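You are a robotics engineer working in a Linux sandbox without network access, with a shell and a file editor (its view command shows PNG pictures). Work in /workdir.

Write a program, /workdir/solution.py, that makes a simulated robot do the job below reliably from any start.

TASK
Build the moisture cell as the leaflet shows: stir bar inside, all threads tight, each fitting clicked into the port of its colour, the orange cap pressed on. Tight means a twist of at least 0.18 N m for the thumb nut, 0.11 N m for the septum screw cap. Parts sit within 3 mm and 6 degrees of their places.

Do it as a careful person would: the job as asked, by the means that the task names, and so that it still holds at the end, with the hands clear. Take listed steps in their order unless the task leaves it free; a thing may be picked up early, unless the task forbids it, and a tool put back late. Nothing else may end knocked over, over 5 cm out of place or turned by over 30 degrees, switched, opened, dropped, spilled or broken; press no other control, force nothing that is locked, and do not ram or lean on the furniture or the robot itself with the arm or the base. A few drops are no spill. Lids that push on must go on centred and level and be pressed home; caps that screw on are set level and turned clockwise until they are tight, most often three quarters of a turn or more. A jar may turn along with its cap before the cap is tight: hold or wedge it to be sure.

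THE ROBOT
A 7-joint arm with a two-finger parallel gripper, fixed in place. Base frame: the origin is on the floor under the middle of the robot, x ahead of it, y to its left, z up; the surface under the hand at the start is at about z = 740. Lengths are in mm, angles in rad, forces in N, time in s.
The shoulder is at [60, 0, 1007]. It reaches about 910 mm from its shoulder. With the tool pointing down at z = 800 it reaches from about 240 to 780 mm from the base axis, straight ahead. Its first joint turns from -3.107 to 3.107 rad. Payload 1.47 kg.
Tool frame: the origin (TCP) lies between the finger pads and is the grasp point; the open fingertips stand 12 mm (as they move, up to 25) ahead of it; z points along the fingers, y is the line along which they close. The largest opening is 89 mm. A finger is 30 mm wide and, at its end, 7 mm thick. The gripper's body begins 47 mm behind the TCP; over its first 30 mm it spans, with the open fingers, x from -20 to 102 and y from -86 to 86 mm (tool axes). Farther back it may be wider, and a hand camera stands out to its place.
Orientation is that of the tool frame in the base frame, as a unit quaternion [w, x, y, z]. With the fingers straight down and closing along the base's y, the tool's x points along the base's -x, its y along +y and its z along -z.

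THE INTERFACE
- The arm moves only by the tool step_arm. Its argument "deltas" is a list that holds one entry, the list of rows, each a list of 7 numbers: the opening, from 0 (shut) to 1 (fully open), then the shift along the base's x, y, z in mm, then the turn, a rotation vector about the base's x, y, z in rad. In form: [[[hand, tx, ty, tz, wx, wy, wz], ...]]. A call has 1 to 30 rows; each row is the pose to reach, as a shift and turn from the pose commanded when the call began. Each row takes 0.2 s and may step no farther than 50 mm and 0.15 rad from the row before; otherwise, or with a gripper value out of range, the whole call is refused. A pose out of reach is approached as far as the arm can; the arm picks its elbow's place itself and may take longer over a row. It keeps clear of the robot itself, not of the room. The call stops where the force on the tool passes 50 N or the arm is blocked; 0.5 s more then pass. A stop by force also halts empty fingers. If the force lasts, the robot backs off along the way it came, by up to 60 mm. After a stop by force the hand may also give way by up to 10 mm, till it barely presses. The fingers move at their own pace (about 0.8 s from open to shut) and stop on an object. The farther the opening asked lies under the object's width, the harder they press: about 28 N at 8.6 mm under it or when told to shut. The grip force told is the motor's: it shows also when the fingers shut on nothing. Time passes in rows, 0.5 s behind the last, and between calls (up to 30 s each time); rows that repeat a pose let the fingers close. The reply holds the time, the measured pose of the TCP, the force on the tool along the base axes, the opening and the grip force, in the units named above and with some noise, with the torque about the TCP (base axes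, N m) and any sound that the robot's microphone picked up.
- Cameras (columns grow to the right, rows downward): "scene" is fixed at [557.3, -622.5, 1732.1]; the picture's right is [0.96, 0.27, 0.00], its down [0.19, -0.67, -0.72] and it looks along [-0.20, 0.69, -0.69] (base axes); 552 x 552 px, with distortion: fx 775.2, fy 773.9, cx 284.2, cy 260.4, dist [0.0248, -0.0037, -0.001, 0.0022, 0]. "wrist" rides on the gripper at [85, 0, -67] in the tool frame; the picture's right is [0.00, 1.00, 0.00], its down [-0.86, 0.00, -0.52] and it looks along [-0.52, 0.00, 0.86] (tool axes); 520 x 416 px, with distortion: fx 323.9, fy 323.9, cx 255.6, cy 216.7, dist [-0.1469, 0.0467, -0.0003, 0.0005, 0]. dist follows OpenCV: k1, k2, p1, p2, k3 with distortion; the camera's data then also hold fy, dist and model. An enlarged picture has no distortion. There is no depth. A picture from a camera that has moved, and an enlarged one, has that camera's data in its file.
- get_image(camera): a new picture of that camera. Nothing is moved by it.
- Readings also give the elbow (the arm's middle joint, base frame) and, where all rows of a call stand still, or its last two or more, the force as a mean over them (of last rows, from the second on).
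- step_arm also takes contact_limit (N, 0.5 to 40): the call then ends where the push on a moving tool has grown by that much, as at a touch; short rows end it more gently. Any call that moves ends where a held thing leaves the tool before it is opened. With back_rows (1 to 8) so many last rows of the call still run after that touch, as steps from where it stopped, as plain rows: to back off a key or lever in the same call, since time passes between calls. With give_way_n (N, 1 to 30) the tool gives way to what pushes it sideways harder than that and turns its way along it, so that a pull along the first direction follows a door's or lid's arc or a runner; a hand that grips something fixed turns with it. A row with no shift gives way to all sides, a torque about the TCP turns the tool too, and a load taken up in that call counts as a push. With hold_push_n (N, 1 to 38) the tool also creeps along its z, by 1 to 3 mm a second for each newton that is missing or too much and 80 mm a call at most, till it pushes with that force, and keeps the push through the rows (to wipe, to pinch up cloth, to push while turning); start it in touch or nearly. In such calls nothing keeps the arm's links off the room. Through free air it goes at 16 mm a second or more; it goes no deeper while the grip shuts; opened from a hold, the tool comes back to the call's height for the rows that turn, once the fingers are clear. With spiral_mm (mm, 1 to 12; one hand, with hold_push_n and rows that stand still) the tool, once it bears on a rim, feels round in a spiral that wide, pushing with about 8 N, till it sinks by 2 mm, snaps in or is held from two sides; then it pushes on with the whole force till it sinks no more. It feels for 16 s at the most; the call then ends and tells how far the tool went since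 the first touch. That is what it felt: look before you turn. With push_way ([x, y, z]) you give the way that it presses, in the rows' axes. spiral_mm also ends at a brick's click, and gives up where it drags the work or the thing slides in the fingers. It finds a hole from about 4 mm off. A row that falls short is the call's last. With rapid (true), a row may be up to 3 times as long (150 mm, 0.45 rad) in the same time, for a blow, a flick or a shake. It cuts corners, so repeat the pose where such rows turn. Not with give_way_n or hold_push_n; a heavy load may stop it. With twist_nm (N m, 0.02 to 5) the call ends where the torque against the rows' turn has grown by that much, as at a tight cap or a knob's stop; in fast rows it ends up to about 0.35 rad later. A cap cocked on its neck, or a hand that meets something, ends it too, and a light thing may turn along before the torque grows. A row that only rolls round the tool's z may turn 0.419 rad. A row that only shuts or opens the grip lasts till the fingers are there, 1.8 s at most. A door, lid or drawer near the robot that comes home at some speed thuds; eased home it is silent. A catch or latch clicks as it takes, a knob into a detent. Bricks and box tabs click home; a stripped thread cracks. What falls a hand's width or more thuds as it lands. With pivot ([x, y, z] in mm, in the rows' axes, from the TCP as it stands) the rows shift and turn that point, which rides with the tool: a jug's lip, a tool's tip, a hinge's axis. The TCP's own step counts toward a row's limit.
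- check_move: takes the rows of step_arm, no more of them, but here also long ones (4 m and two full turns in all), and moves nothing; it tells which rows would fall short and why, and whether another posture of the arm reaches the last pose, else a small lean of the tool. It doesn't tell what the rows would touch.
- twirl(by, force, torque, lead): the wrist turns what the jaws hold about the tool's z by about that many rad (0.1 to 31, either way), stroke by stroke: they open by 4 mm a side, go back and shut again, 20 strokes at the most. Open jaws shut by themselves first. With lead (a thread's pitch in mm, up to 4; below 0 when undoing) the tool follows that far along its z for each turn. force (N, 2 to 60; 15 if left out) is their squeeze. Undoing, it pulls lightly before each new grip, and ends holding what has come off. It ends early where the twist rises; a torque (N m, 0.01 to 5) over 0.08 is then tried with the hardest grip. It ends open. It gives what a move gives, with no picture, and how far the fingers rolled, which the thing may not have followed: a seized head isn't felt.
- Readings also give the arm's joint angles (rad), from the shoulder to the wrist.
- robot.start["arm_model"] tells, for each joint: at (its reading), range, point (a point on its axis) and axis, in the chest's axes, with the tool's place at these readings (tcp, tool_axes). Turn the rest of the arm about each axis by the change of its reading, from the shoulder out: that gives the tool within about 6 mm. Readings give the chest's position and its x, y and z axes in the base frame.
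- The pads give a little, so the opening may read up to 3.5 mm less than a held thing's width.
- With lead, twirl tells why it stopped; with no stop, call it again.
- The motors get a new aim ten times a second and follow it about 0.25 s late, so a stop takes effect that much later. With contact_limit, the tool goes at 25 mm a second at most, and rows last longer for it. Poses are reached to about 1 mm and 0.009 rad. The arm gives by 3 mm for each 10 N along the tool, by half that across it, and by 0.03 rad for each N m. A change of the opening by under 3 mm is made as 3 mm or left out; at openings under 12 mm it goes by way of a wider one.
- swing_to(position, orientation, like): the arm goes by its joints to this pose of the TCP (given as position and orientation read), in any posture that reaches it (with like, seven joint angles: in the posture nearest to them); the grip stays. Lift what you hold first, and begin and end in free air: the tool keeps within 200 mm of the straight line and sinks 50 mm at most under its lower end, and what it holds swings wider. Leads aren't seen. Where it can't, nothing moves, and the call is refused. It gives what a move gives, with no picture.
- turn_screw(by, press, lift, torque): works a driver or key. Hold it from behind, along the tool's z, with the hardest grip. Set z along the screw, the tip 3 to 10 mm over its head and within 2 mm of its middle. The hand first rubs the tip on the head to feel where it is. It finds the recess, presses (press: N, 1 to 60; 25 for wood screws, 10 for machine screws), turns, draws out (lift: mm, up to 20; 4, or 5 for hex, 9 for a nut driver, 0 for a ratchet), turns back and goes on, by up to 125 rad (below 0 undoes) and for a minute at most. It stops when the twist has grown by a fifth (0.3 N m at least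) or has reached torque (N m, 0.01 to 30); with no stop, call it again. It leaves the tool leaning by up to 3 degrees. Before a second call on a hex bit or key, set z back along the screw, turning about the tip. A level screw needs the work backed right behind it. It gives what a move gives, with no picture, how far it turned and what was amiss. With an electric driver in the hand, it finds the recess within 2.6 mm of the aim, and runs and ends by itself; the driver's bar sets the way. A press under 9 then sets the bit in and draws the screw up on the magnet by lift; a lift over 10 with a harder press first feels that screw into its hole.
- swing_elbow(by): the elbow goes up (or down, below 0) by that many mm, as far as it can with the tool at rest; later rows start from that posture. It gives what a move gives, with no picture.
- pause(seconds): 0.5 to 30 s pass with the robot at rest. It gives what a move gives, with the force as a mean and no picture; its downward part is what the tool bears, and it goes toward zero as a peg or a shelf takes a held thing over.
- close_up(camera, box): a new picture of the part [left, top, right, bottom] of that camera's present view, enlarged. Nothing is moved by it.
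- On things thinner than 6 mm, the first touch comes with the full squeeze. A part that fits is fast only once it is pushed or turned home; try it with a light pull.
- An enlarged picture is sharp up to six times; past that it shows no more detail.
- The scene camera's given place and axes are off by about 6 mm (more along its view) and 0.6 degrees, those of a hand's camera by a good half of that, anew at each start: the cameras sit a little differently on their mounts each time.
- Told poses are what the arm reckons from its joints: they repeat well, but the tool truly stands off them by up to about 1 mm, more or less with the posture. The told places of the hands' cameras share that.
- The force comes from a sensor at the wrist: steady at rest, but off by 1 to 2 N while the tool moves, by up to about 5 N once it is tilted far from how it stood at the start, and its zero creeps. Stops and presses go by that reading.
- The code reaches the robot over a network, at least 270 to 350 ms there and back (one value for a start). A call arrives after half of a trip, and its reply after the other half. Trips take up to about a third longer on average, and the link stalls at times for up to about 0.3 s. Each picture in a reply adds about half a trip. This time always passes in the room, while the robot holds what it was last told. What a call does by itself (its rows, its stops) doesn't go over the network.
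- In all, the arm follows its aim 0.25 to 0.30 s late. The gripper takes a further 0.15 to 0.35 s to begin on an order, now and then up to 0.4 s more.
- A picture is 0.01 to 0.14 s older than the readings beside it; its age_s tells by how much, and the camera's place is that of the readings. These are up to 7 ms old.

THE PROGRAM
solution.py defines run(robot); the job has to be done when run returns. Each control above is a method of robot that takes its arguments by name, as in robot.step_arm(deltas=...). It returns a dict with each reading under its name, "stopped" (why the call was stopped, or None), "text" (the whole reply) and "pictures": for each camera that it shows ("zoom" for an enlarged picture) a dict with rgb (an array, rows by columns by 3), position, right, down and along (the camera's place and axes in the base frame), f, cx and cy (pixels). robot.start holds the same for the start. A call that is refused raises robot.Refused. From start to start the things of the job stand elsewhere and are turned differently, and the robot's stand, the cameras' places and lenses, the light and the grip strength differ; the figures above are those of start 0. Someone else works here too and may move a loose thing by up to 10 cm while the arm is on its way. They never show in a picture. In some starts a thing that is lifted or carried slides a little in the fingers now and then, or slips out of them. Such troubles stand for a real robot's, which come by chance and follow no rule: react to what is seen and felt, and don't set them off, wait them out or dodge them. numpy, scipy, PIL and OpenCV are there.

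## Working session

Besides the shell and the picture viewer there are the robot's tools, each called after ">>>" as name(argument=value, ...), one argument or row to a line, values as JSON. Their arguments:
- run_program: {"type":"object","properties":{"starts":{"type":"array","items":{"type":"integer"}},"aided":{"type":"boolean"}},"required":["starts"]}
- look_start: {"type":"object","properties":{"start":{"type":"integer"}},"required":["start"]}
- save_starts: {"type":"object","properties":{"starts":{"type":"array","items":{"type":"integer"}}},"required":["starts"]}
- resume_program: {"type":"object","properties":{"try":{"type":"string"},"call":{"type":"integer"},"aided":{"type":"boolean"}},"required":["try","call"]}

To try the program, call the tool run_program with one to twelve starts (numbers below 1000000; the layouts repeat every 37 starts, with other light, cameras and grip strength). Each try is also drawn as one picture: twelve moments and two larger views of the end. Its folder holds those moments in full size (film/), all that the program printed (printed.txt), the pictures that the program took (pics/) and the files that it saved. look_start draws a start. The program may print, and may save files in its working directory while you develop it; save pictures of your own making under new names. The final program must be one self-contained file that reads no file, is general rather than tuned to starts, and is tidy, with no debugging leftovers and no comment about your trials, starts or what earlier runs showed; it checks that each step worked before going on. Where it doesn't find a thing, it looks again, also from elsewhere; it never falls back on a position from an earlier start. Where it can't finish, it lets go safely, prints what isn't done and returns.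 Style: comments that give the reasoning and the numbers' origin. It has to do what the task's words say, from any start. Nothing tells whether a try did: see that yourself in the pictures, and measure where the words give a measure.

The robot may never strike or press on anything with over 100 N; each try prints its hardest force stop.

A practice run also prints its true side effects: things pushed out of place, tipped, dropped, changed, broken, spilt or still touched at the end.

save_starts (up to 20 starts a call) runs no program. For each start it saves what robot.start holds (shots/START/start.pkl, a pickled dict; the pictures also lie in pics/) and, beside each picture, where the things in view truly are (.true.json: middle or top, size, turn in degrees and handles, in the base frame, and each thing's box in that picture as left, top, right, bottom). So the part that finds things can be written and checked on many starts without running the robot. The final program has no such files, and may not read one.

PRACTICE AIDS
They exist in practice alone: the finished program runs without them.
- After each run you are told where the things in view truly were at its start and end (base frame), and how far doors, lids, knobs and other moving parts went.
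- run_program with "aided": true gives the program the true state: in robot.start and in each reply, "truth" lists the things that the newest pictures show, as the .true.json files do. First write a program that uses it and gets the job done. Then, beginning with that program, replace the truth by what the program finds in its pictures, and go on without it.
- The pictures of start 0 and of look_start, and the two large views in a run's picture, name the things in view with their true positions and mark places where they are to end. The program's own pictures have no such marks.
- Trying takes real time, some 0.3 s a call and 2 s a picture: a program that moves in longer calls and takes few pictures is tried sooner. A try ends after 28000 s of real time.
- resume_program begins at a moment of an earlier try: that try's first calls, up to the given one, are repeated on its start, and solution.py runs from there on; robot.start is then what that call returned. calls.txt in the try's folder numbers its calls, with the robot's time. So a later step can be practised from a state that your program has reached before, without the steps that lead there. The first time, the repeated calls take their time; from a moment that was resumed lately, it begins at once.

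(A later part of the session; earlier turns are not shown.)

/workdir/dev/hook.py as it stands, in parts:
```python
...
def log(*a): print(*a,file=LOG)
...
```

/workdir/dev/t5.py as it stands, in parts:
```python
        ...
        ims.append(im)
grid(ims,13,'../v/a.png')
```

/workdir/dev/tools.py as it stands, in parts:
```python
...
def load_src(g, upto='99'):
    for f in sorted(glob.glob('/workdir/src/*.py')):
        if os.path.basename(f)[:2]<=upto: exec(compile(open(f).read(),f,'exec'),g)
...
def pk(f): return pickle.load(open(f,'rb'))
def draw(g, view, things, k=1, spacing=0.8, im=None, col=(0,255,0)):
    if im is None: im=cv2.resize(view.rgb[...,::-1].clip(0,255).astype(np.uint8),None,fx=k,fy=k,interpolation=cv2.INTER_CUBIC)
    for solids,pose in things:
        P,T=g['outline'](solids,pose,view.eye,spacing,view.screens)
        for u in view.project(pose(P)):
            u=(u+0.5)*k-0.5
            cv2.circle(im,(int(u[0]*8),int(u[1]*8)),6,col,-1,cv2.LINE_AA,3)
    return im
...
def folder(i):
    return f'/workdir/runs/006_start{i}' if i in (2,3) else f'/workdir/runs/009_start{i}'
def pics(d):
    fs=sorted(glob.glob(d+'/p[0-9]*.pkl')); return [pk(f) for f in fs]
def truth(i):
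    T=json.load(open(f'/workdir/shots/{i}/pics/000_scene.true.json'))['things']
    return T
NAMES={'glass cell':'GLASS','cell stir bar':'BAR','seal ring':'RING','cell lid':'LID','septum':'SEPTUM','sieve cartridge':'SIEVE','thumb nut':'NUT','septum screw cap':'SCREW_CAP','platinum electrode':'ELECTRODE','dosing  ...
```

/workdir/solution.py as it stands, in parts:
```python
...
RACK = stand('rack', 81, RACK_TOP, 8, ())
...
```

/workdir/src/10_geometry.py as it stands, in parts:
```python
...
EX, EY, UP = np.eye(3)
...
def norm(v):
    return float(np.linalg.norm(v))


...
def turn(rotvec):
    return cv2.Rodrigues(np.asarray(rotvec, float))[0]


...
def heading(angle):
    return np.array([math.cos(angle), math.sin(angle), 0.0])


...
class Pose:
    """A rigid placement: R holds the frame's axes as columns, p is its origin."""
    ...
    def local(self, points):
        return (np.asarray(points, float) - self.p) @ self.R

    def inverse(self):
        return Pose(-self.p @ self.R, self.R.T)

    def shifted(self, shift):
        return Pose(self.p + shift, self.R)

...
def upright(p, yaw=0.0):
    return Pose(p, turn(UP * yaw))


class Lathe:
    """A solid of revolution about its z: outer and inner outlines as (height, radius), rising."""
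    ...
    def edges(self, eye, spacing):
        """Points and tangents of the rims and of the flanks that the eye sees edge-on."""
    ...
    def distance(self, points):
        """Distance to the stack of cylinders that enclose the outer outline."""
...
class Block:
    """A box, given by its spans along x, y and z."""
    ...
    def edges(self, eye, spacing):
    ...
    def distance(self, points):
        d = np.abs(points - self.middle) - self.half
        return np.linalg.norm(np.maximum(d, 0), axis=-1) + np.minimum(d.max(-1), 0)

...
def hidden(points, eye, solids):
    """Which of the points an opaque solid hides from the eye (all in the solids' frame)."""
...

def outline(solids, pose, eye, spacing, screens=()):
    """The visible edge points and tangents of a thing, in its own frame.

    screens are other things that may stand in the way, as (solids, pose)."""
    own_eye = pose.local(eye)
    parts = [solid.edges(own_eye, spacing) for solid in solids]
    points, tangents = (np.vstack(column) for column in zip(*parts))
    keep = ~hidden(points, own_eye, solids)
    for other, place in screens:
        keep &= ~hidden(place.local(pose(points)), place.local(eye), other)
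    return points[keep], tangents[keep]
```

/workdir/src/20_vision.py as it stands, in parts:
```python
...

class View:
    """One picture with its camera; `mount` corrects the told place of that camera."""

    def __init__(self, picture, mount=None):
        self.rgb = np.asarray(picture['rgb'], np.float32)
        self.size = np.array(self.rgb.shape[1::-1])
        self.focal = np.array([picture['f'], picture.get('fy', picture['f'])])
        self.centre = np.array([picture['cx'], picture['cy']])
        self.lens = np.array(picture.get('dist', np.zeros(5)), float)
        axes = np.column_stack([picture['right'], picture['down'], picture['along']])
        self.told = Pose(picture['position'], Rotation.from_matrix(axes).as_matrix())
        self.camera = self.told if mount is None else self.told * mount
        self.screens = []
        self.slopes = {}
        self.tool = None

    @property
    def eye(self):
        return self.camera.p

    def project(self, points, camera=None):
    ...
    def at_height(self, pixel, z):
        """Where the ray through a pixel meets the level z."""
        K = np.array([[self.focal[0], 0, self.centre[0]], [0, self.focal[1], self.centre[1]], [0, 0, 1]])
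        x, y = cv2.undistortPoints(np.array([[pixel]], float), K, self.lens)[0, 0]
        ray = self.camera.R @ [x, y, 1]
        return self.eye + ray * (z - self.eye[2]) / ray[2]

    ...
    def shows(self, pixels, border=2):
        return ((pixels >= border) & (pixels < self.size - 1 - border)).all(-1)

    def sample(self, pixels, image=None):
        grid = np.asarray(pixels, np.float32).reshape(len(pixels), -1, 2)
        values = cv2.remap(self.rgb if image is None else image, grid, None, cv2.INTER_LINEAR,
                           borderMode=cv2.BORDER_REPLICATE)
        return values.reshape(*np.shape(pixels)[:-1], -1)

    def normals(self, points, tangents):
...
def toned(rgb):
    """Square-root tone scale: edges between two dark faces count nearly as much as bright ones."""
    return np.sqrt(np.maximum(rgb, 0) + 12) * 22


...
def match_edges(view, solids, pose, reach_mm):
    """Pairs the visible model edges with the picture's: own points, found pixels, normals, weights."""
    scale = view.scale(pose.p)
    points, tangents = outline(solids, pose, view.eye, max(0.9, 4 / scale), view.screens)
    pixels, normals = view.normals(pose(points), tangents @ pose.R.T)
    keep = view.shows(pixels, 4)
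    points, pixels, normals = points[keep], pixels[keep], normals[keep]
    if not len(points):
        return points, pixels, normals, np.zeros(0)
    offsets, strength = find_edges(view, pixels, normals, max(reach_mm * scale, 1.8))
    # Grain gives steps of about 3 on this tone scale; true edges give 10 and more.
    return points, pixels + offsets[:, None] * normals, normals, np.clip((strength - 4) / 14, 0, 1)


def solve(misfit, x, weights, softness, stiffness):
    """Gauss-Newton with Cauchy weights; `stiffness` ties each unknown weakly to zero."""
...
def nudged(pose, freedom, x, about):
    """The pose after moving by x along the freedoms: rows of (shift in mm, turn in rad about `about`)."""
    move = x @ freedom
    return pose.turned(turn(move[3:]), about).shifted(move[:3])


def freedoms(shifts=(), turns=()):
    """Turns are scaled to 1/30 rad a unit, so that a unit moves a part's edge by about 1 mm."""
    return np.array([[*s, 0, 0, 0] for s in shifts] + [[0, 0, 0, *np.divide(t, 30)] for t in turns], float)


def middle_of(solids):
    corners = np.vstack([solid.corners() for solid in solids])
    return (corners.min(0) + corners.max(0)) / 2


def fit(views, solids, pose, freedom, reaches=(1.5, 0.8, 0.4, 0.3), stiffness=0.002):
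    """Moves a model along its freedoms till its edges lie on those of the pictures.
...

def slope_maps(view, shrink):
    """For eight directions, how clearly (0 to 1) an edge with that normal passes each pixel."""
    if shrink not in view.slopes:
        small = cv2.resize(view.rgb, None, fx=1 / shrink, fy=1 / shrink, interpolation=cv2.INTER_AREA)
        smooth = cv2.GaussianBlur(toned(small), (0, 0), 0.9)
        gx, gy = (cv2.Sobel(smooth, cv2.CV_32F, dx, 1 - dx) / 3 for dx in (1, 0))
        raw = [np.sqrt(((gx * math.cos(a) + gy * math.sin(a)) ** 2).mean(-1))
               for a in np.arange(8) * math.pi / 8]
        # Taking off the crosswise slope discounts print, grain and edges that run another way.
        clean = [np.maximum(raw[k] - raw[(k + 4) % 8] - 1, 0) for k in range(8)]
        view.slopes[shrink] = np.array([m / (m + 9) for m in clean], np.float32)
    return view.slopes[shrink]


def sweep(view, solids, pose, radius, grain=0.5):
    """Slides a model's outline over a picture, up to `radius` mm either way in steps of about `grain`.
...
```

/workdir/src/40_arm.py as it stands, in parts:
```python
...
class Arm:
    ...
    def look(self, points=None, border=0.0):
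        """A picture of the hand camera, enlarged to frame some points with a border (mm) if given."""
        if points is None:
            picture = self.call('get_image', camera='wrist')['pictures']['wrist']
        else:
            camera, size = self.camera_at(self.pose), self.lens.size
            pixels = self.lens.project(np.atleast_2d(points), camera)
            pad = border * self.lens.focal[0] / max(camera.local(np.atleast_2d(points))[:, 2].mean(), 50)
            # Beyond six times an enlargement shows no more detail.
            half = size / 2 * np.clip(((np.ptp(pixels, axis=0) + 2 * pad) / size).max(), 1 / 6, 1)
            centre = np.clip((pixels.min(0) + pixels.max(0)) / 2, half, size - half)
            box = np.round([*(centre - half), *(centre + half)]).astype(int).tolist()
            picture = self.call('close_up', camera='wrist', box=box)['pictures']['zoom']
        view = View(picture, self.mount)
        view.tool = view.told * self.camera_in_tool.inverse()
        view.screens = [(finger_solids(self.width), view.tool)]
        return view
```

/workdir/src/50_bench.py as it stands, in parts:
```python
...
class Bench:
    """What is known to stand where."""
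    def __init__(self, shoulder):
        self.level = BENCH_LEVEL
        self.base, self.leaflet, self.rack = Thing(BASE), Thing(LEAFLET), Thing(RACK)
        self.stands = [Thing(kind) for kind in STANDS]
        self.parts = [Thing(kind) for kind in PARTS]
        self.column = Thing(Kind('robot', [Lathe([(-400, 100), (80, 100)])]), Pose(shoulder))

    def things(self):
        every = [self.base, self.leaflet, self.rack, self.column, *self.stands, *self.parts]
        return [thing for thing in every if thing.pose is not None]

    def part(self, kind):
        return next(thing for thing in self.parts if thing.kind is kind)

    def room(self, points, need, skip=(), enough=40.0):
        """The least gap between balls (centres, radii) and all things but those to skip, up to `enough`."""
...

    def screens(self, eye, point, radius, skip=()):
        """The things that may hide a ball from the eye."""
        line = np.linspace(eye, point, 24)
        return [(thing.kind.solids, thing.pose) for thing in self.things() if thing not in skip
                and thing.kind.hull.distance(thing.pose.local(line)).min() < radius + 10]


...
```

View /workdir/v/a.png

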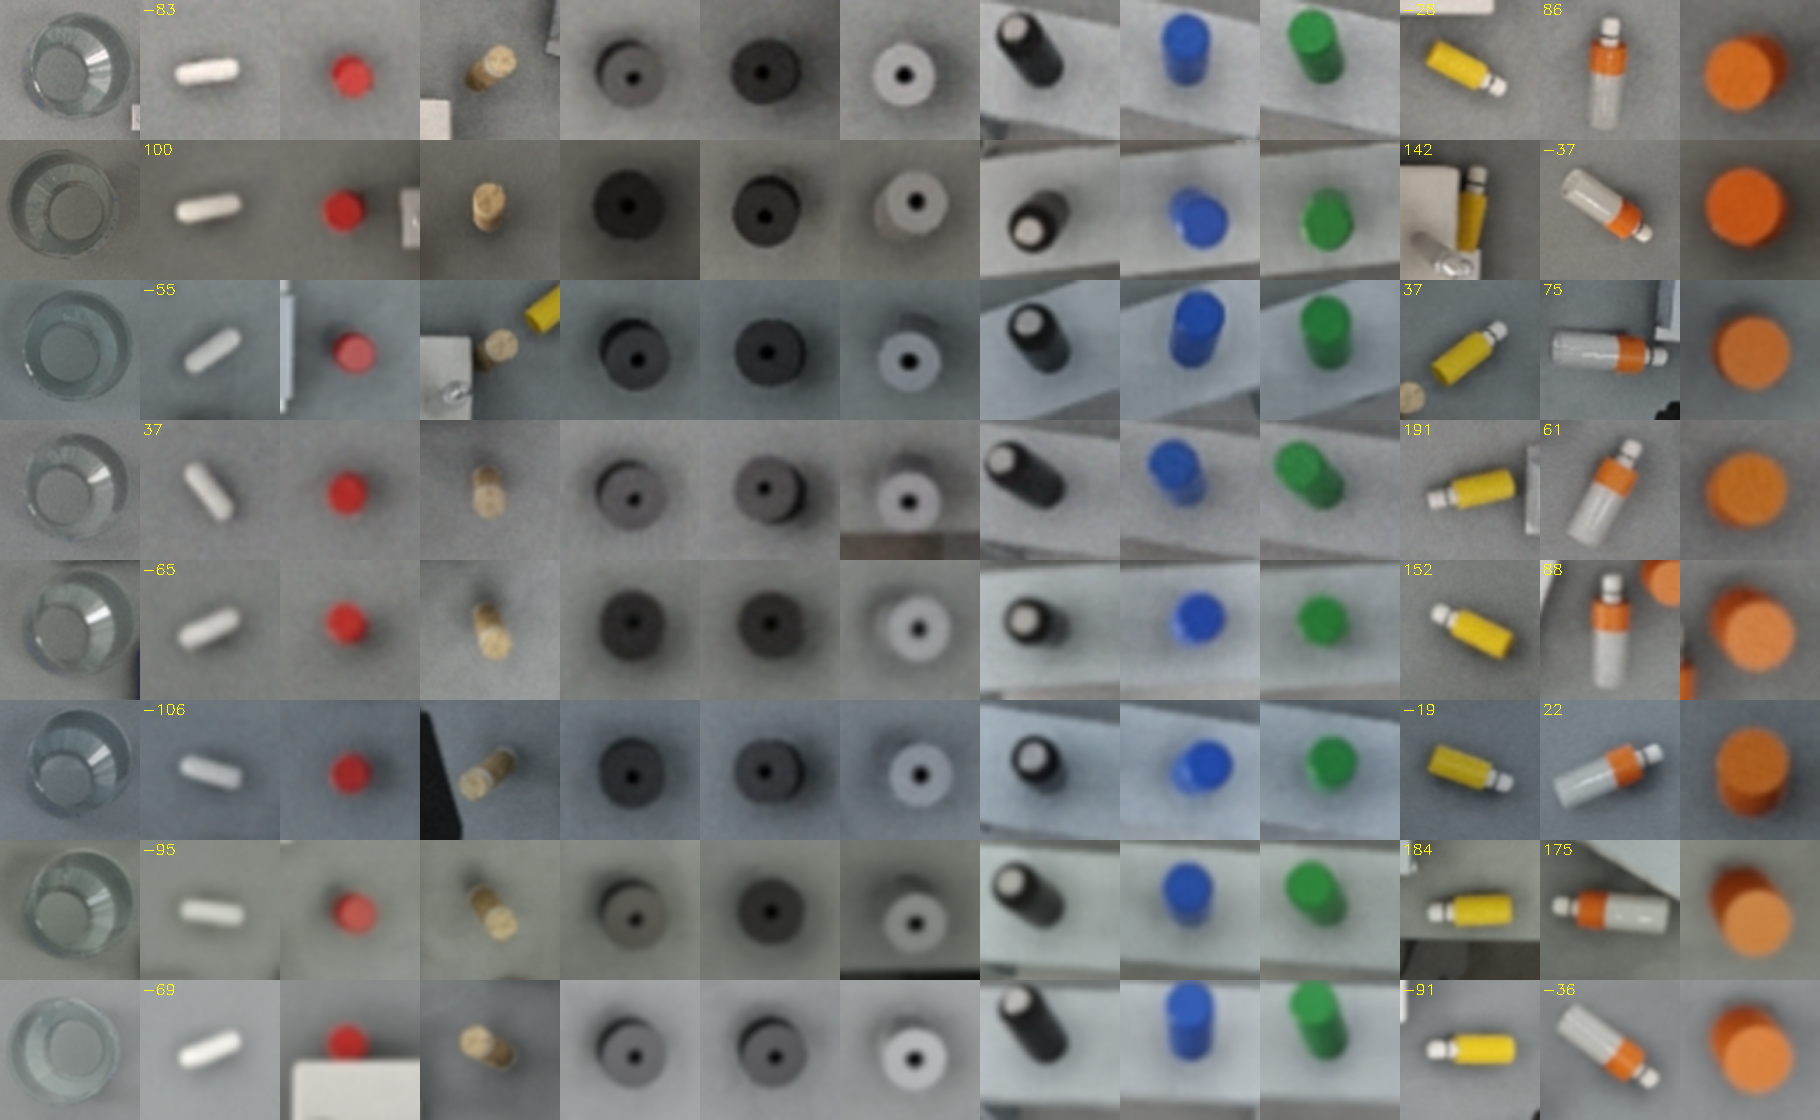

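```bash
cd /workdir && python - <<'EOF'
p='/workdir/src/10_geometry.py'; s=open(p).read()
i=s.index("def outline(")
s=s[:i]+'''def outline(solids, pose, eye, spacing):
    """The edge points and tangents of a thing, in its own frame, that it doesn't hide itself."""
    own_eye = pose.local(eye)
    points, tangents = (np.vstack(column) for column in zip(*(solid.edges(own_eye, spacing) for solid in solids)))
    keep = ~hidden(points, own_eye, solids)
    return points[keep], tangents[keep]
'''
open(p,'w').write(s)

p='/workdir/src/20_vision.py'; s=open(p).read()
s=s.replace('''class View:
''','''# Hue (degrees), saturation and brightness of the kit's colours, with the bench taken as neutral and 1.
ANY = (-999, 999)
SHADES = {'red': ((-12, 12), (0.4, 1), (0.4, 9)), 'brick': ((0, 18), (0.4, 1), (0.4, 9)),
          'orange': ((13, 34), (0.5, 1), (0.5, 9)), 'tan': ((22, 44), (0.18, 0.72), (0.45, 9)),
          'yellow': ((42, 62), (0.55, 1), (0.5, 9)), 'green': ((110, 155), (0.35, 1), (0.25, 9)),
          'blue': ((205, 245), (0.4, 1), (0.25, 9)), 'black': (ANY, (0, 0.4), (0, 0.85)),
          'grey': (ANY, (0, 0.16), (0.5, 1.6)), 'pale': (ANY, (0, 0.16), (1.05, 9)),
          'white': (ANY, (0, 0.16), (1.3, 9))}


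class View:
''')
s=s.replace("""        self.screens = []
        self.slopes = {}
        self.tool = None
""","""        self.tool = None
        self.fingers = []  # the robot's own fingers and
        self.screens = []  # whatever else may stand in the way, each as (solids, pose)
        self.bench_colour = np.median(self.rgb.reshape(-1, 3), axis=0)
        self.maps = {}
""")
s=s.replace('''    def sample(self, pixels''','''    def sees(self, points, border=2):
        """Which points are in the picture with nothing in their way."""
        seen = self.shows(self.project(points), border)
        for solids, pose in self.fingers + self.screens:
            if seen.any():
                seen[seen] = ~hidden(pose.local(points[seen]), pose.local(self.eye), solids)
        return seen

    def covered(self, things, margin=0.0):
        """A mask of the pixels that things, as (solids, pose), take up with a margin in mm."""
        mask = np.zeros(self.rgb.shape[:2], np.uint8)
        for solids, pose in things:
            for solid in solids:
                points = pose(solid.edges(pose.local(self.eye), 8)[0])
                points = points[self.camera.local(points)[:, 2] > 15]
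                if len(points) > 2:
                    rim = cv2.convexHull(np.round(self.project(points)).astype(np.int32))
                    cv2.fillConvexPoly(mask, rim, 1)
                    cv2.polylines(mask, [rim], True, 1, 1 + min(60, round(2 * margin * self.scale(points.mean(0)))))
        return mask > 0

    def balance(self, things):
        """Finds the bench's colour all over the picture, from the plain pixels between known things."""
        free = ~self.covered(self.fingers + things, 4)
        if free.mean() < 0.05:
            return
        middle = np.median(self.rgb[free], axis=0) + 1
        ratio = cv2.blur(self.rgb, (3, 3)) / middle
        plain = free & (np.abs(np.log(ratio.mean(-1) + 0.01)) < 0.3) & (np.ptp(ratio, axis=-1) < 0.12)

        def spread(image):
            small = cv2.GaussianBlur(cv2.resize(image, (52, 42), interpolation=cv2.INTER_AREA), (0, 0), 2.5)
            return cv2.resize(small, self.size.tolist())
        weight = spread(plain.astype(np.float32))[..., None]
        self.bench_colour = (spread(self.rgb * plain[..., None]) + 0.01 * middle) / (weight + 0.01)
        self.maps.clear()

    def shrunk(self, image, shrink):
        return cv2.resize(image, None, fx=1 / shrink, fy=1 / shrink, interpolation=cv2.INTER_AREA)

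    def hsv(self, shrink):
        if ('hsv', shrink) not in self.maps:
            ratio = self.shrunk((self.rgb / self.bench_colour).astype(np.float32), shrink)
            hsv = cv2.cvtColor(cv2.GaussianBlur(ratio, (0, 0), 0.6), cv2.COLOR_RGB2HSV)
            hsv[..., 0] -= 360 * (hsv[..., 0] > 300)
            self.maps['hsv', shrink] = hsv
        return self.maps['hsv', shrink]

    def shade(self, colour, shrink=1):
        """How well (0 to 1) each pixel has a colour."""
        if (colour, shrink) not in self.maps:
            (low, high), hsv = np.transpose(SHADES[colour]), self.hsv(shrink)
            outside = np.maximum(low - hsv, hsv - high) / [6, 0.12, 0.2]
            self.maps[colour, shrink] = np.clip(1 - outside, 0, 1).prod(-1).astype(np.float32)
        return self.maps[colour, shrink]

    def slopes(self, shrink):
        """For eight directions, how clearly (0 to 1) an edge with that normal passes each pixel."""
        if shrink not in self.maps:
            smooth = cv2.GaussianBlur(toned(self.shrunk(self.rgb, shrink)), (0, 0), 0.9)
            gx, gy = (cv2.Sobel(smooth, cv2.CV_32F, dx, 1 - dx) / 3 for dx in (1, 0))
            raw = [np.sqrt(((gx * math.cos(a) + gy * math.sin(a)) ** 2).mean(-1))
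                   for a in np.arange(8) * math.pi / 8]
            # Taking off the crosswise slope discounts print, grain and edges that run another way.
            clean = [np.maximum(raw[k] - raw[(k + 4) % 8] - 1, 0) for k in range(8)]
            self.maps[shrink] = np.array([m / (m + 9) for m in clean], np.float32)
        return self.maps[shrink]

    def sample(self, pixels''')
s=s.replace('''    def sample(self, pixels, image=None):
        grid = np.asarray(pixels, np.float32).reshape(len(pixels), -1, 2)
        values = cv2.remap(self.rgb if image is None else image, grid, None, cv2.INTER_LINEAR,
                           borderMode=cv2.BORDER_REPLICATE)
        return values.reshape(*np.shape(pixels)[:-1], -1)
''','''    def sample(self, pixels):
        return cv2.remap(self.rgb, pixels.astype(np.float32), None, cv2.INTER_LINEAR, borderMode=cv2.BORDER_REPLICATE)
''')
s=s.replace('''    points, tangents = outline(solids, pose, view.eye, max(0.9, 4 / scale), view.screens)
    pixels, normals = view.normals(pose(points), tangents @ pose.R.T)
    keep = view.shows(pixels, 4)
''','''    points, tangents = outline(solids, pose, view.eye, max(0.9, 4 / scale))
    pixels, normals = view.normals(pose(points), tangents @ pose.R.T)
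    keep = view.sees(pose(points), 4)
''')
i=s.index("def slope_maps(")
s=s[:i]+'''def sweep(view, solids, skin, pose, radius, grain):
    """Slides a model over a picture, up to `radius` mm either way in steps of about `grain`.

    Gives the best shift in pixels and its score (0 to 1): the clearness of the edges under the
    model's outline, times the share of its skin that has the right colour."""
    scale = view.scale(pose(middle_of(solids)))
    shrink = max(1, int(scale * grain + 0.3))
    n = math.ceil(radius * scale / shrink)

    def mean_of(maps, pixels):
        total = np.zeros((2 * n + 1, 2 * n + 1), np.float32)
        for image, (u, v) in zip(maps, np.round((pixels + 0.5) / shrink - 0.5).astype(int).tolist()):
            left, top = max(u - n, 0), max(v - n, 0)
            patch = image[top:v + n + 1, left:u + n + 1]
            top, left = top - v + n, left - u + n
            total[top:top + patch.shape[0], left:left + patch.shape[1]] += patch
        return total / len(pixels)

    points, tangents = outline(solids, pose, view.eye, max(1.5, 2.5 * shrink / scale))
    seen = view.sees(pose(points))
    if seen.sum() < 8:
        return np.zeros(2), 0.0
    pixels, normals = view.normals(pose(points[seen]), tangents[seen] @ pose.R.T)
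    ways = np.round(np.arctan2(normals[:, 1], normals[:, 0]) * 8 / math.pi).astype(int) % 8
    # A thing that is mostly out of sight proves little.
    score = mean_of([view.slopes(shrink)[way] for way in ways], pixels) * min(1, seen.mean() / 0.6)
    if skin:
        colours, spots = skin
        seen = view.sees(pose(spots)) & ~hidden(spots, pose.local(view.eye), solids)
        if not seen.any():
            return np.zeros(2), 0.0
        score *= mean_of([view.shade(colour, shrink) for colour in colours[seen]], view.project(pose(spots[seen]))) ** 2
    v, u = np.unravel_index(np.argmax(score), score.shape)
    return np.array([u - n, v - n], float) * shrink, float(score[v, u])


def search(view, solids, skin, poses, radius, grain=0.5):
    """The best of some poses after sliding each on its level, and its score."""
    best, best_score = poses[0], 0.0
    for pose in poses:
        shift, score = sweep(view, solids, skin, pose, radius, grain)
        if score > best_score:
            middle = pose(middle_of(solids))
            best = pose.shifted(view.at_height(view.project(middle) + shift, middle[2]) - middle)
            best_score = score
    return best, best_score
'''
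open(p,'w').write(s)
p='/workdir/src/40_arm.py'; s=open(p).read()
s=s.replace("view.screens = [(finger_solids","view.fingers = [(finger_solids")
open(p,'w').write(s)
p='/workdir/dev/tools.py'; s=open(p).read()
s=s.replace("""        P,T=g['outline'](solids,pose,view.eye,spacing,view.screens)
""","""        P,T=g['outline'](solids,pose,view.eye,spacing); P=P[view.sees(pose(P))]
""")
s+='''
def mkview(g,P,arm):
    v=g['View'](P,arm.mount); v.tool=v.told*arm.camera_in_tool.inverse(); v.fingers=[(g['finger_solids'](P['width']),v.tool)]; return v
def mkarm(g,d):
    class R: start=pk(d+'/start.pkl')
    return g['Arm'](R)
'''
open(p,'w').write(s)
EOF
cat > src/30_kit.py <<'EOF'


# ---------------------------------------------------------------- the kit
# Sizes are in mm, measured on the parts in calibrated close-ups. A part's z is its axis and
# its origin the middle of the end that is lowest in the finished cell.

class Kind:
    """A sort of thing.

    bands: its coloured faces, the most telling colour first.
    grip: width, lowest and highest point of the stretch that the pads may take.
    rests: the ways in which it is looked for on the bench.
    period: the turn about its axis after which it looks the same; 0 if it is round."""

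    def __init__(self, name, solids, bands=(), grip=None, rests=('upright',), period=0.0):
        self.name, self.solids, self.grip, self.rests, self.period = name, solids, grip, rests, period
        self.skin = [np.concatenate(column) for column in zip(*bands)]
        corners = np.vstack([solid.corners() for solid in solids])
        self.hull = Block(*zip(corners.min(0), corners.max(0)))
        self.middle = self.hull.middle
        self.height = corners[:, 2].max()
        self.radius = np.abs(corners[:, :2]).max()


class Thing:
    """One object in the room; its pose is None while its place is unknown."""

    def __init__(self, kind, pose=None):
        self.kind, self.pose = kind, pose
        self.fitted = False

    @property
    def middle(self):
        return self.pose(self.kind.middle)


def band(colour, first, last, at=(0, 0, 0)):
    """Spots of one colour on a round face that runs between two (height, radius)."""
    rings = np.linspace(first, last, 2 + int(math.dist(first, last) / 9))
    spots = np.array([heading(a) * r + UP * h + at for h, r in rings for a in np.arange(10) * math.pi / 5])
    return np.full(len(spots), colour), spots


def mark(h, r, x=0.0, y=0.0):
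    """A circle that shows in pictures but hides nothing: the rim of a hole."""
    return Lathe([(h, r)], at=(x, y, 0), clear=True)


def stand(name, half_length, height, hole, hole_places):
    solids = [Block((-half_length, half_length), (-28, 28), (0, 3)),
              Block((-half_length, half_length), (-20, 20), (3, height))]
    bands = [band('pale', (height, 12), (height, 15), EX * x) for x in (18 - half_length, half_length - 18)]
    return Kind(name, solids + [mark(height, hole, x) for x in hole_places], bands, period=math.pi)


PLUG = [(0, 3.3), (2, 5), (9, 5), (11, 5), (16, 5)]
PLUG_LENGTH = 16.0


def fitting(name, colour, tail=0.0, tail_radius=0.0, nub=False):
    """A ribbed head (16 across, 34 long) over a plug with a black ring, and a tail under that."""
    shape = PLUG + [(16, 8.05), (49, 8.05), (50, 7.1)] + ([(50, 4), (56, 4)] if nub else [])
    shape = ([(0, tail_radius), (tail, tail_radius)] if tail else []) + [(h + tail, r) for h, r in shape]
    bands = [band(colour, (tail + 19, 8.05), (tail + 47, 8.05)),
             band('pale', (tail + 56, 2), (tail + 56, 1)) if nub else band(colour, (tail + 50, 5), (tail + 50, 2))]
    rests = ('racked', 'lying') if tail else ('lying', 'upright', 'inverted')
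    return Kind(name, [Lathe(shape)], bands, (16.1, tail + 16, tail + 49), rests)


STUDS = [np.array([x, 20.0, 0.0]) for x in (-64, 64)]
BASE_TOP, STUD_SHOULDER, STUD_TOP = 35.0, 110.0, 129.2
BASE_MARKS = [Lathe([(BASE_TOP, 33.9), (45.5, 33.9)], [(BASE_TOP, 28.9), (43.5, 28.9), (45.5, 30.9)])] + [
    Lathe([(BASE_TOP, 5.95), (STUD_SHOULDER, 5.95), (STUD_SHOULDER, 2.95), (STUD_TOP - 1, 2.95), (STUD_TOP, 2)],
          at=stud) for stud in STUDS]
BASE = Kind('base', [Block((-85, 85), (-60, 60), (0, BASE_TOP - 0.5)), Block((-101, 101), (-10, 10), (0, 3))]
            + BASE_MARKS, [band('blue', (45, 31), (45, 32))], period=2 * math.pi)

# The five ports stand on a circle of 28 mm, counter-clockwise from the side of the stud holes.
LID_TOP, PORT_TOP, NECK_TOP = 10.0, 18.0, 28.0
PORTS = {colour: heading(math.radians(90 + 72 * k)) * 28
         for k, colour in enumerate(('orange', 'black', 'green', 'yellow', 'blue'))}
LID = Kind('lid', [Block((-78, 78), (-50, 50), (0, LID_TOP)),
                   Lathe([(LID_TOP, 8), (NECK_TOP - 1, 8), (NECK_TOP, 7)], [(NECK_TOP - 1.2, 4.25), (NECK_TOP, 5.6)])]
           + [Lathe([(LID_TOP, 8.35), (PORT_TOP, 8.35)], [(PORT_TOP - 1.5, 5.05), (PORT_TOP, 6.65)], port)
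              for port in PORTS.values()]
           + [mark(LID_TOP, 3.5, *stud[:2]) for stud in STUDS],
           [band(colour, (PORT_TOP, 7), (PORT_TOP, 7.2), PORTS[colour])
            for colour in ('green', 'yellow', 'blue', 'orange', 'black')],
           (16, PORT_TOP, NECK_TOP), period=2 * math.pi)

ANY_WAY = ('upright', 'inverted', 'lying')
GLASS = Kind('glass cell', [Lathe([(0, 27), (16, 27), (34, 42), (44.7, 42), (72, 42)], [(72, 38.5)], clear=True)],
             grip=(84, 34, 72))
BAR = Kind('stir bar', [Lathe([(0, 1.8), (1.2, 3.2), (3.5, 4), (21.5, 4), (23.8, 3.2), (25, 1.8)])],
           [band('white', (3.5, 4), (21.5, 4))], (8, 3, 22), ('lying',))
RING = Kind('seal ring', [Lathe([(0, 46.5), (12, 46.5)], [(0, 43), (9, 43), (9, 38), (12, 38)])],
            [band('brick', (12, 41), (12, 44))], (10, 0, 12))
NUT = Kind('thumb nut', [Lathe([(0, 7.75), (5, 7.75), (5, 13.05), (16, 13.05)], [(0, 3.3), (16, 3.3)])],
           [band('black', (7, 13.05), (14, 13.05)), band('black', (16, 10.5), (16, 6)),
            band('black', (5, 9), (5, 11))], (26.2, 5, 16), ANY_WAY)
SEPTUM = Kind('septum', [Lathe([(0, 3.5), (0.7, 4.2), (8, 4.2), (8, 7.5), (16, 7.5), (17, 6.5)])],
              [band('red', (10, 7.5), (15, 7.5)), band('red', (17, 5), (17, 2)), band('red', (2, 4.2), (7, 4.2))],
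              (15, 8, 16), ANY_WAY)
SCREW_CAP = Kind('septum screw cap', [Lathe([(0, 12), (20.5, 12)], [(0, 8.5), (18, 8.5), (18, 4), (20.5, 4)])],
                 [band('pale', (20.5, 9.5), (20.5, 6.5)), band('grey', (3, 12), (18, 12)),
                  band('black', (20.5, 2), (20.5, 1))], (24.2, 0, 20.5), ANY_WAY)
TUBE = Kind('drying tube', [Lathe(PLUG + [(16, 10.5), (32, 10.5), (66, 10.35)])],
            [band('orange', (19, 10.5), (29, 10.5)), band('pale', (36, 10.35), (62, 10.35))],
            (20.8, 16, 66), ('lying', 'upright', 'inverted'))
SIEVE = Kind('sieve cartridge', [Lathe([(0.8, 8), (5.8, 8), (51.8, 8), (56.8, 8)])],
             [band('tan', (9, 8), (49, 8)), band('tan', (56.8, 5.5), (56.8, 2))], (16, 1, 57), ('upright', 'lying'))
CAP = Kind('orange cap', [Lathe([(0, 13.5), (25, 13.5)])],
           [band('orange', (3, 13.5), (22, 13.5)), band('orange', (25, 11), (25, 3))], (27, 0, 25), ANY_WAY)
STOPPER = fitting('port stopper', 'yellow')
ELECTRODE = fitting('electrode', 'black', 36, 3, nub=True)
DRAIN = fitting('drain tube', 'green', 36, 2)
DOSER = fitting('dosing tip', 'blue', 36, 2)

# In the order in which they are looked for: what is found can't be mistaken for a later, plainer part.
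PARTS = [LID, RING, DRAIN, DOSER, ELECTRODE, STOPPER, TUBE, CAP, SIEVE, SEPTUM, GLASS, NUT, NUT, SCREW_CAP, BAR]

RACK_TOP = 64.0
STANDS = [stand('rack', 81, RACK_TOP, 8, ()), stand('stopper stand', 66, 28, 5.65, (-30, 30)),
          stand('septum stand', 56, 14, 4.8, (-25, 25)), stand('sieve stand', 28.5, 26, 8.75, (0,))]

# The leaflet is a board 420 wide whose top leans 145 back at a height of 265; its origin is the
# middle of its foot. As an obstacle it is a flight of steps that encloses the board and its prop.
LEAFLET_LEAN = Pose((0, 0, 0), turn(-EX * math.atan2(145, 265)))
LEAFLET_FACE = [Block((-210.5, 210.5), (0, 1), (0, 302))]
LEAFLET = Kind('leaflet', [Block((-212, 212), (h * 145 / 265 - 2, 192), (0, h + 19)) for h in range(0, 265, 19)])
EOF
python - <<'EOF'
p='/workdir/src/50_bench.py'; s=open(p).read()
s=s.replace("""        self.base, self.leaflet, self.rack = Thing(BASE), Thing(LEAFLET), Thing(RACK)
""","""        self.base, self.leaflet = Thing(BASE), Thing(LEAFLET)
""").replace("self.leaflet, self.rack, self.column","self.leaflet, self.column")
s=s.replace('''    def screens(self, eye, point, radius, skip=()):
        """The things that may hide a ball from the eye."""
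        line = np.linspace(eye, point, 24)
        return [(thing.kind.solids, thing.pose) for thing in self.things() if thing not in skip
                and thing.kind.hull.distance(thing.pose.local(line)).min() < radius + 10]
''','''    def shapes(self, skip=()):
        return [(thing.kind.solids, thing.pose) for thing in self.things() if thing not in skip]

    def screens(self, eye, point, radius, skip=()):
        """The things that may hide a ball from the eye."""
        line, need = np.linspace(point, eye, 40), np.linspace(radius, 0, 40) + 5
        return [(thing.kind.solids, thing.pose) for thing in self.things() if thing not in skip
                and (thing.kind.hull.distance(thing.pose.local(line)) < need).any()]

    def resting(self, kind, rest, point, yaw):
        """The pose of a thing that rests on the bench with its middle over a point."""
        R = turn(UP * yaw) @ turn(EY * {'lying': math.pi / 2, 'inverted': math.pi}.get(rest, 0))
        height = {'lying': kind.radius, 'racked': RACK_TOP + kind.middle[2] - kind.grip[1] if kind.grip else 0}
        return Pose([*point[:2], self.level + height.get(rest, kind.middle[2])] - R @ kind.middle, R)
''')
open(p,'w').write(s)
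EOF
cat > src/60_finding.py <<'EOF'


# ---------------------------------------------------------------- finding things

LEVEL_MOVES = freedoms([EX, EY], [UP])


def peaks(image, size, count, least):
    """Pixels and heights of the highest humps of an image that are about `size` pixels across."""
    smooth = cv2.GaussianBlur(image.astype(np.float32), (0, 0), max(size / 4, 0.8))
    top = cv2.dilate(smooth, np.ones((int(size) | 1,) * 2, np.uint8))
    rows, columns = np.nonzero((smooth >= top) & (smooth > least))
    found = []
    for k in np.argsort(-smooth[rows, columns]):
        pixel = np.array([columns[k], rows[k]], float)
        if len(found) < count and all(norm(pixel - other) > size / 2 for other, _ in found):
            found.append((pixel, float(smooth[rows[k], columns[k]])))
    return found


def yaws_of(kind, rest):
    """Turns to try, so close that the ends of the thing are never over 3 mm off."""
    period, arm = (2 * math.pi, kind.height / 2) if rest == 'lying' else (kind.period, kind.radius)
    return np.linspace(0, period, max(1, math.ceil(period * arm / 6)), endpoint=False)


def calibrate(views, base):
    """The hand camera's true place on its mount, and the base's pose, from views of its ring and studs."""
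    mount_moves, base_moves = freedoms(np.eye(3), np.eye(3) / 10), freedoms(np.eye(3), [UP])
    apparent = []
    for view in views:
        view.camera = view.told
        # The told camera is off by up to 12 mm, so each view first finds the base for itself.
        guesses = [base.shifted(view.camera.axis * depth) for depth in (-8, 0, 8)]
        pose, _ = search(view, BASE_MARKS, None, guesses, 25, 0.8)
        apparent.append(fit([view], BASE_MARKS, pose, base_moves, (3, 2, 1, 0.6))[0])

    def unpack(x):
        return nudged(Pose(), mount_moves, x[:6], np.zeros(3)), nudged(base, base_moves, x[6:], base.p)

    x = np.zeros(10)
    for reach, softness in ((0.8, 30), (1.5, 0.6), (1.0, 0.6), (0.6, 0.6), (0.4, 0.6)):
        pairs = [match_edges(view, BASE_MARKS, pose, reach) for view, pose in zip(views, apparent)]

        def misfit(y):
            mount, pose = unpack(y)
            return np.concatenate([((view.project(pose(points), view.told * mount) - found) * normals).sum(1)
                                   / view.scale(base.p) for view, (points, found, normals, _) in zip(views, pairs)])

        weights = np.concatenate([pair[3] for pair in pairs])
        for soft in (softness, 0.6):
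            x = solve(misfit, x, weights, soft, np.full(10, 0.01))
        mount, pose = unpack(x)
        apparent = [pose] * len(views)
        for view in views:
            view.camera = view.told * mount
    return mount, pose, float(np.average(np.abs(misfit(x)) < 0.6, weights=weights + 0.1))


class Finder:
    """Finds things in wide pictures of the bench."""

    def __init__(self, bench):
        self.bench = bench
        self.area = None  # the outline of the bench top
        self.mistakes = []  # (kind, point) where a close look did not bear a find out

    def find_base(self, view):
        """The base shows as a blue ring, 68 mm across; the turn comes from its block and studs."""
        best, best_score, level = None, 0.3, self.bench.level
        blobs, count = ndimage.label(ndimage.binary_dilation(view.shade('blue') > 0.3))
        for rows, columns in ndimage.find_objects(blobs):
            point = view.at_height([(columns.start + columns.stop) / 2, (rows.start + rows.stop) / 2], level + 40)
            if 50 < (columns.stop - columns.start) / view.scale(point) < 100:
                poses = [upright([*point[:2], level], yaw) for yaw in np.radians(np.arange(0, 360, 5))]
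                pose, score = search(view, BASE.solids, None, poses, 8)
                if score > best_score:
                    best, best_score = fit([view], BASE.solids, pose, LEVEL_MOVES, (5, 3, 2))[0], score
        return best

    def find_leaflet(self, views):
        """The leaflet stands behind the base and faces it."""
        base = self.bench.base.pose
        poses = [base * upright([0, 200, 0], yaw) * LEAFLET_LEAN for yaw in np.arange(-0.5, 0.5, 0.025)]
        view = min(views, key=lambda view: norm((view.eye - base.p)[:2]))
        pose, _ = search(view, LEAFLET_FACE, None, poses, 130, 3)
        pose, _ = fit(views, LEAFLET_FACE, pose, LEVEL_MOVES, (12, 6, 3))
        self.bench.leaflet.pose = pose * LEAFLET_LEAN.inverse()

    def find_area(self, views):
        """Outlines the bench: the plain ground that joins the base with no gap or edge between."""
        base = self.bench.base.pose
        cells = base(np.moveaxis(np.mgrid[-700:700:4, -400:400:4, 0:1], 0, -1)[:, :, 0])
        votes = np.zeros(cells.shape[:2])
        for view in views:
            pixels = view.project(cells)
            u, v = np.moveaxis(np.clip(np.round(pixels), 0, view.size - 1).astype(int), -1, 0)
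            _, saturation, brightness = np.moveaxis(view.hsv(1)[v, u], -1, 0)
            open_view = view.shows(pixels) & ~view.covered(view.fingers + self.bench.shapes(), 6)[v, u]
            votes += open_view * np.where((saturation < 0.1) & (np.abs(brightness - 1) < 0.22), 1, -1)
        patches, _ = ndimage.label(ndimage.binary_opening(votes > 0, iterations=3))
        largest = patches == 1 + np.argmax(np.bincount(patches.ravel())[1:])
        self.area = cv2.convexHull(cells[largest][:, :2].astype(np.float32))

    def inside(self, point):
        """How far (mm) a point lies inside the bench's edge."""
        return cv2.pointPolygonTest(self.area, tuple(map(float, point[:2])), True)

    def seeds(self, views, kind):
        """Places worth trying, as (view, point, radius): unexplained spots of the kind's colour."""
        found = []
        for view in views:
            taken = view.covered(view.fingers + self.bench.shapes(), 2.5)
            if kind.skin:
                colour, spots = kind.skin[0][0], kind.skin[1][kind.skin[0] == kind.skin[0][0]]
                image = view.shade(colour) & 1 if False else view.shade(colour)
                size = min(np.ptp(spots[:, :2], axis=0).max(), 2 * kind.radius)
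            else:
                # Glass has no colour, but it is a little darker than the bench and has edges.
                image, size = view.slopes(1).max(0), 2 * kind.radius
            z = self.bench.level + min(kind.height, 2 * kind.radius)
            scale = view.scale(view.at_height(view.centre, z))
            humps = [(height, view.at_height(pixel, z)) for pixel, height in peaks(image * ~taken, size * scale, 24, 0.05)]
            found += [(view, point) for _, point in humps if self.inside(point) > -12][:5]
        return found

    def find(self, thing, views, rests):
        """Looks for a thing in some views, and sets its pose if it is there."""
        kind, best, best_score = thing.kind, None, 0.0
        for view, point in self.seeds(views, kind):
            size = norm(kind.hull.half)
            view.screens = self.bench.screens(view.eye, point, size)
            poses = [self.bench.resting(kind, rest, point, yaw) for rest in rests for yaw in yaws_of(kind, rest)]
            pose, score = search(view, kind.solids, kind.skin, poses, 6 + 0.55 * size, 1.0)
            if score > best_score and self.plausible(kind, pose):
                best, best_score = pose, score
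        if best is not None:
            for view in views:
                view.screens = self.bench.screens(view.eye, best(kind.middle), norm(kind.hull.half))
            thing.pose = fit(views, kind.solids, best, LEVEL_MOVES, (4, 2.5, 1.5))[0]
        return best_score

    def plausible(self, kind, pose):
        """Whether a thing could be there: on the bench, in no other thing, and not shown wrong before."""
        middle = pose(kind.middle)
        return (self.inside(middle) > -12 and self.bench.room(middle[None], 0, self.bench.stands[:1] if 'racked' in kind.rests else ()) > 1
                and not any(other is kind and norm(point - middle) < 12 for other, point in self.mistakes))
EOF
cat > dev/t6.py <<'EOF'
from tools import *
load_src(globals())
cal=pk('cal.pkl'); ims=[]
for i in map(int,sys.argv[1:]):
    arm=mkarm(globals(),folder(i)); arm.mount=Pose(*cal[i][:2]); bench=Bench(arm.linkage.shoulder); bench.base.pose=Pose(*cal[i][2:])
    views=[mkview(globals(),p,arm) for p in pics(folder(i))[:3]]
    F=Finder(bench); t=time.time()
    F.find_leaflet(views)
    for v in views: v.balance(bench.shapes())
    F.find_area(views); T=truth(i); s=f'{i} t {time.time()-t:.1f} '
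    for th in bench.parts[:2]+bench.stands+bench.parts[2:]:
        t=time.time(); sc=F.find(th,views,th.kind.rests[:2] if th.kind is SIEVE else th.kind.rests[:1])
        c=[x for x in T if x['name'] in NAMES and globals()[NAMES[x['name']]] is th.kind]
        e=min([norm(th.middle-x['centre']) for x in c] or [0]) if th.pose is not None else -1
        s+=f'{th.kind.name[:4]}{th.kind.name[-3:]} {sc:.2f}/{e:.0f}{"!!!" if e>4 or e<0 else ""} ({time.time()-t:.1f}) '
    print(s)
    for v in views:
        v.screens=[]
        im=draw(globals(),v,[x for x in bench.shapes([bench.leaflet,bench.column])]+[(LEAFLET_FACE,bench.leaflet.pose*LEAFLET_LEAN)],1.25,5)
        A=F.area[:,0]; A=np.vstack([np.linspace(a,b,20) for a,b in zip(A,np.roll(A,1,0))]); 
        for u in v.project(np.column_stack([A,np.full(len(A),740)])): cv2.circle(im,tuple((u*1.25).astype(int).tolist()),1,(255,0,255),-1)
        ims.append(im)
grid(ims[:9],3,'../v/a.png')
EOF
cd dev; python t6.py 1 2 5
```

```text
1 t 0.3 lidlid 0.60/1 (2.7) sealing 0.80/1 (0.2) rackack 0.40/0 (2.3) stopand 0.23/0 (1.9) septand 0.23/0 (1.6) sievand 0.28/0 (0.6) draiube 0.00/-1!!! (0.0) dositip 0.45/1 (0.1) elecode 0.00/-1!!! (0.1) portper 0.48/1 (0.2) dryiube 0.54/1 (0.4) orancap 0.80/1 (0.1) sievdge 0.62/1 (0.8) septtum 0.74/1 (0.1) glasell 0.32/1 (0.1) thumnut 0.74/1 (0.2) thumnut 0.30/709!!! (0.2) septcap 0.20/213!!! (0.1) stirbar 0.51/657!!! (0.4) 
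2 t 0.2 lidlid 0.71/2 (2.1) sealing 0.78/2 (0.2) rackack 0.55/0 (2.0) stopand 0.36/0 (1.8) septand 0.28/0 (1.5) sievand 0.29/0 (0.7) draiube 0.27/2 (0.1) dositip 0.34/1 (0.1) elecode 0.00/-1!!! (0.1) portper 0.63/1 (0.2) dryiube 0.58/2 (0.6) orancap 0.77/1 (0.1) sievdge 0.59/2 (1.1) septtum 0.74/1 (0.1) glasell 0.41/3 (0.2) thumnut 0.18/189!!! (0.2) thumnut 0.20/178!!! (0.2) septcap 0.23/634!!! (0.1) stirbar 0.61/410!!! (0.5) 
5 t 0.2 lidlid 0.65/1 (2.1) sealing 0.79/1 (0.1) rackack 0.37/0 (1.9) stopand 0.22/0 (1.9) septand 0.34/0 (1.4) sievand 0.51/0 (0.6) draiube 0.53/1 (0.1) dositip 0.74/2 (0.1) elecode 0.00/-1!!! (0.1) portper 0.57/1 (0.2) dryiube 0.47/2 (0.4) orancap 0.70/1 (0.1) sievdge 0.69/1 (0.9) septtum 0.72/1 (0.1) glasell 0.40/0 (0.1) thumnut 0.21/399!!! (0.2) thumnut 0.20/418!!! (0.2) septcap 0.21/683!!! (0.1) stirbar 0.47/519!!! (0.4) 
```

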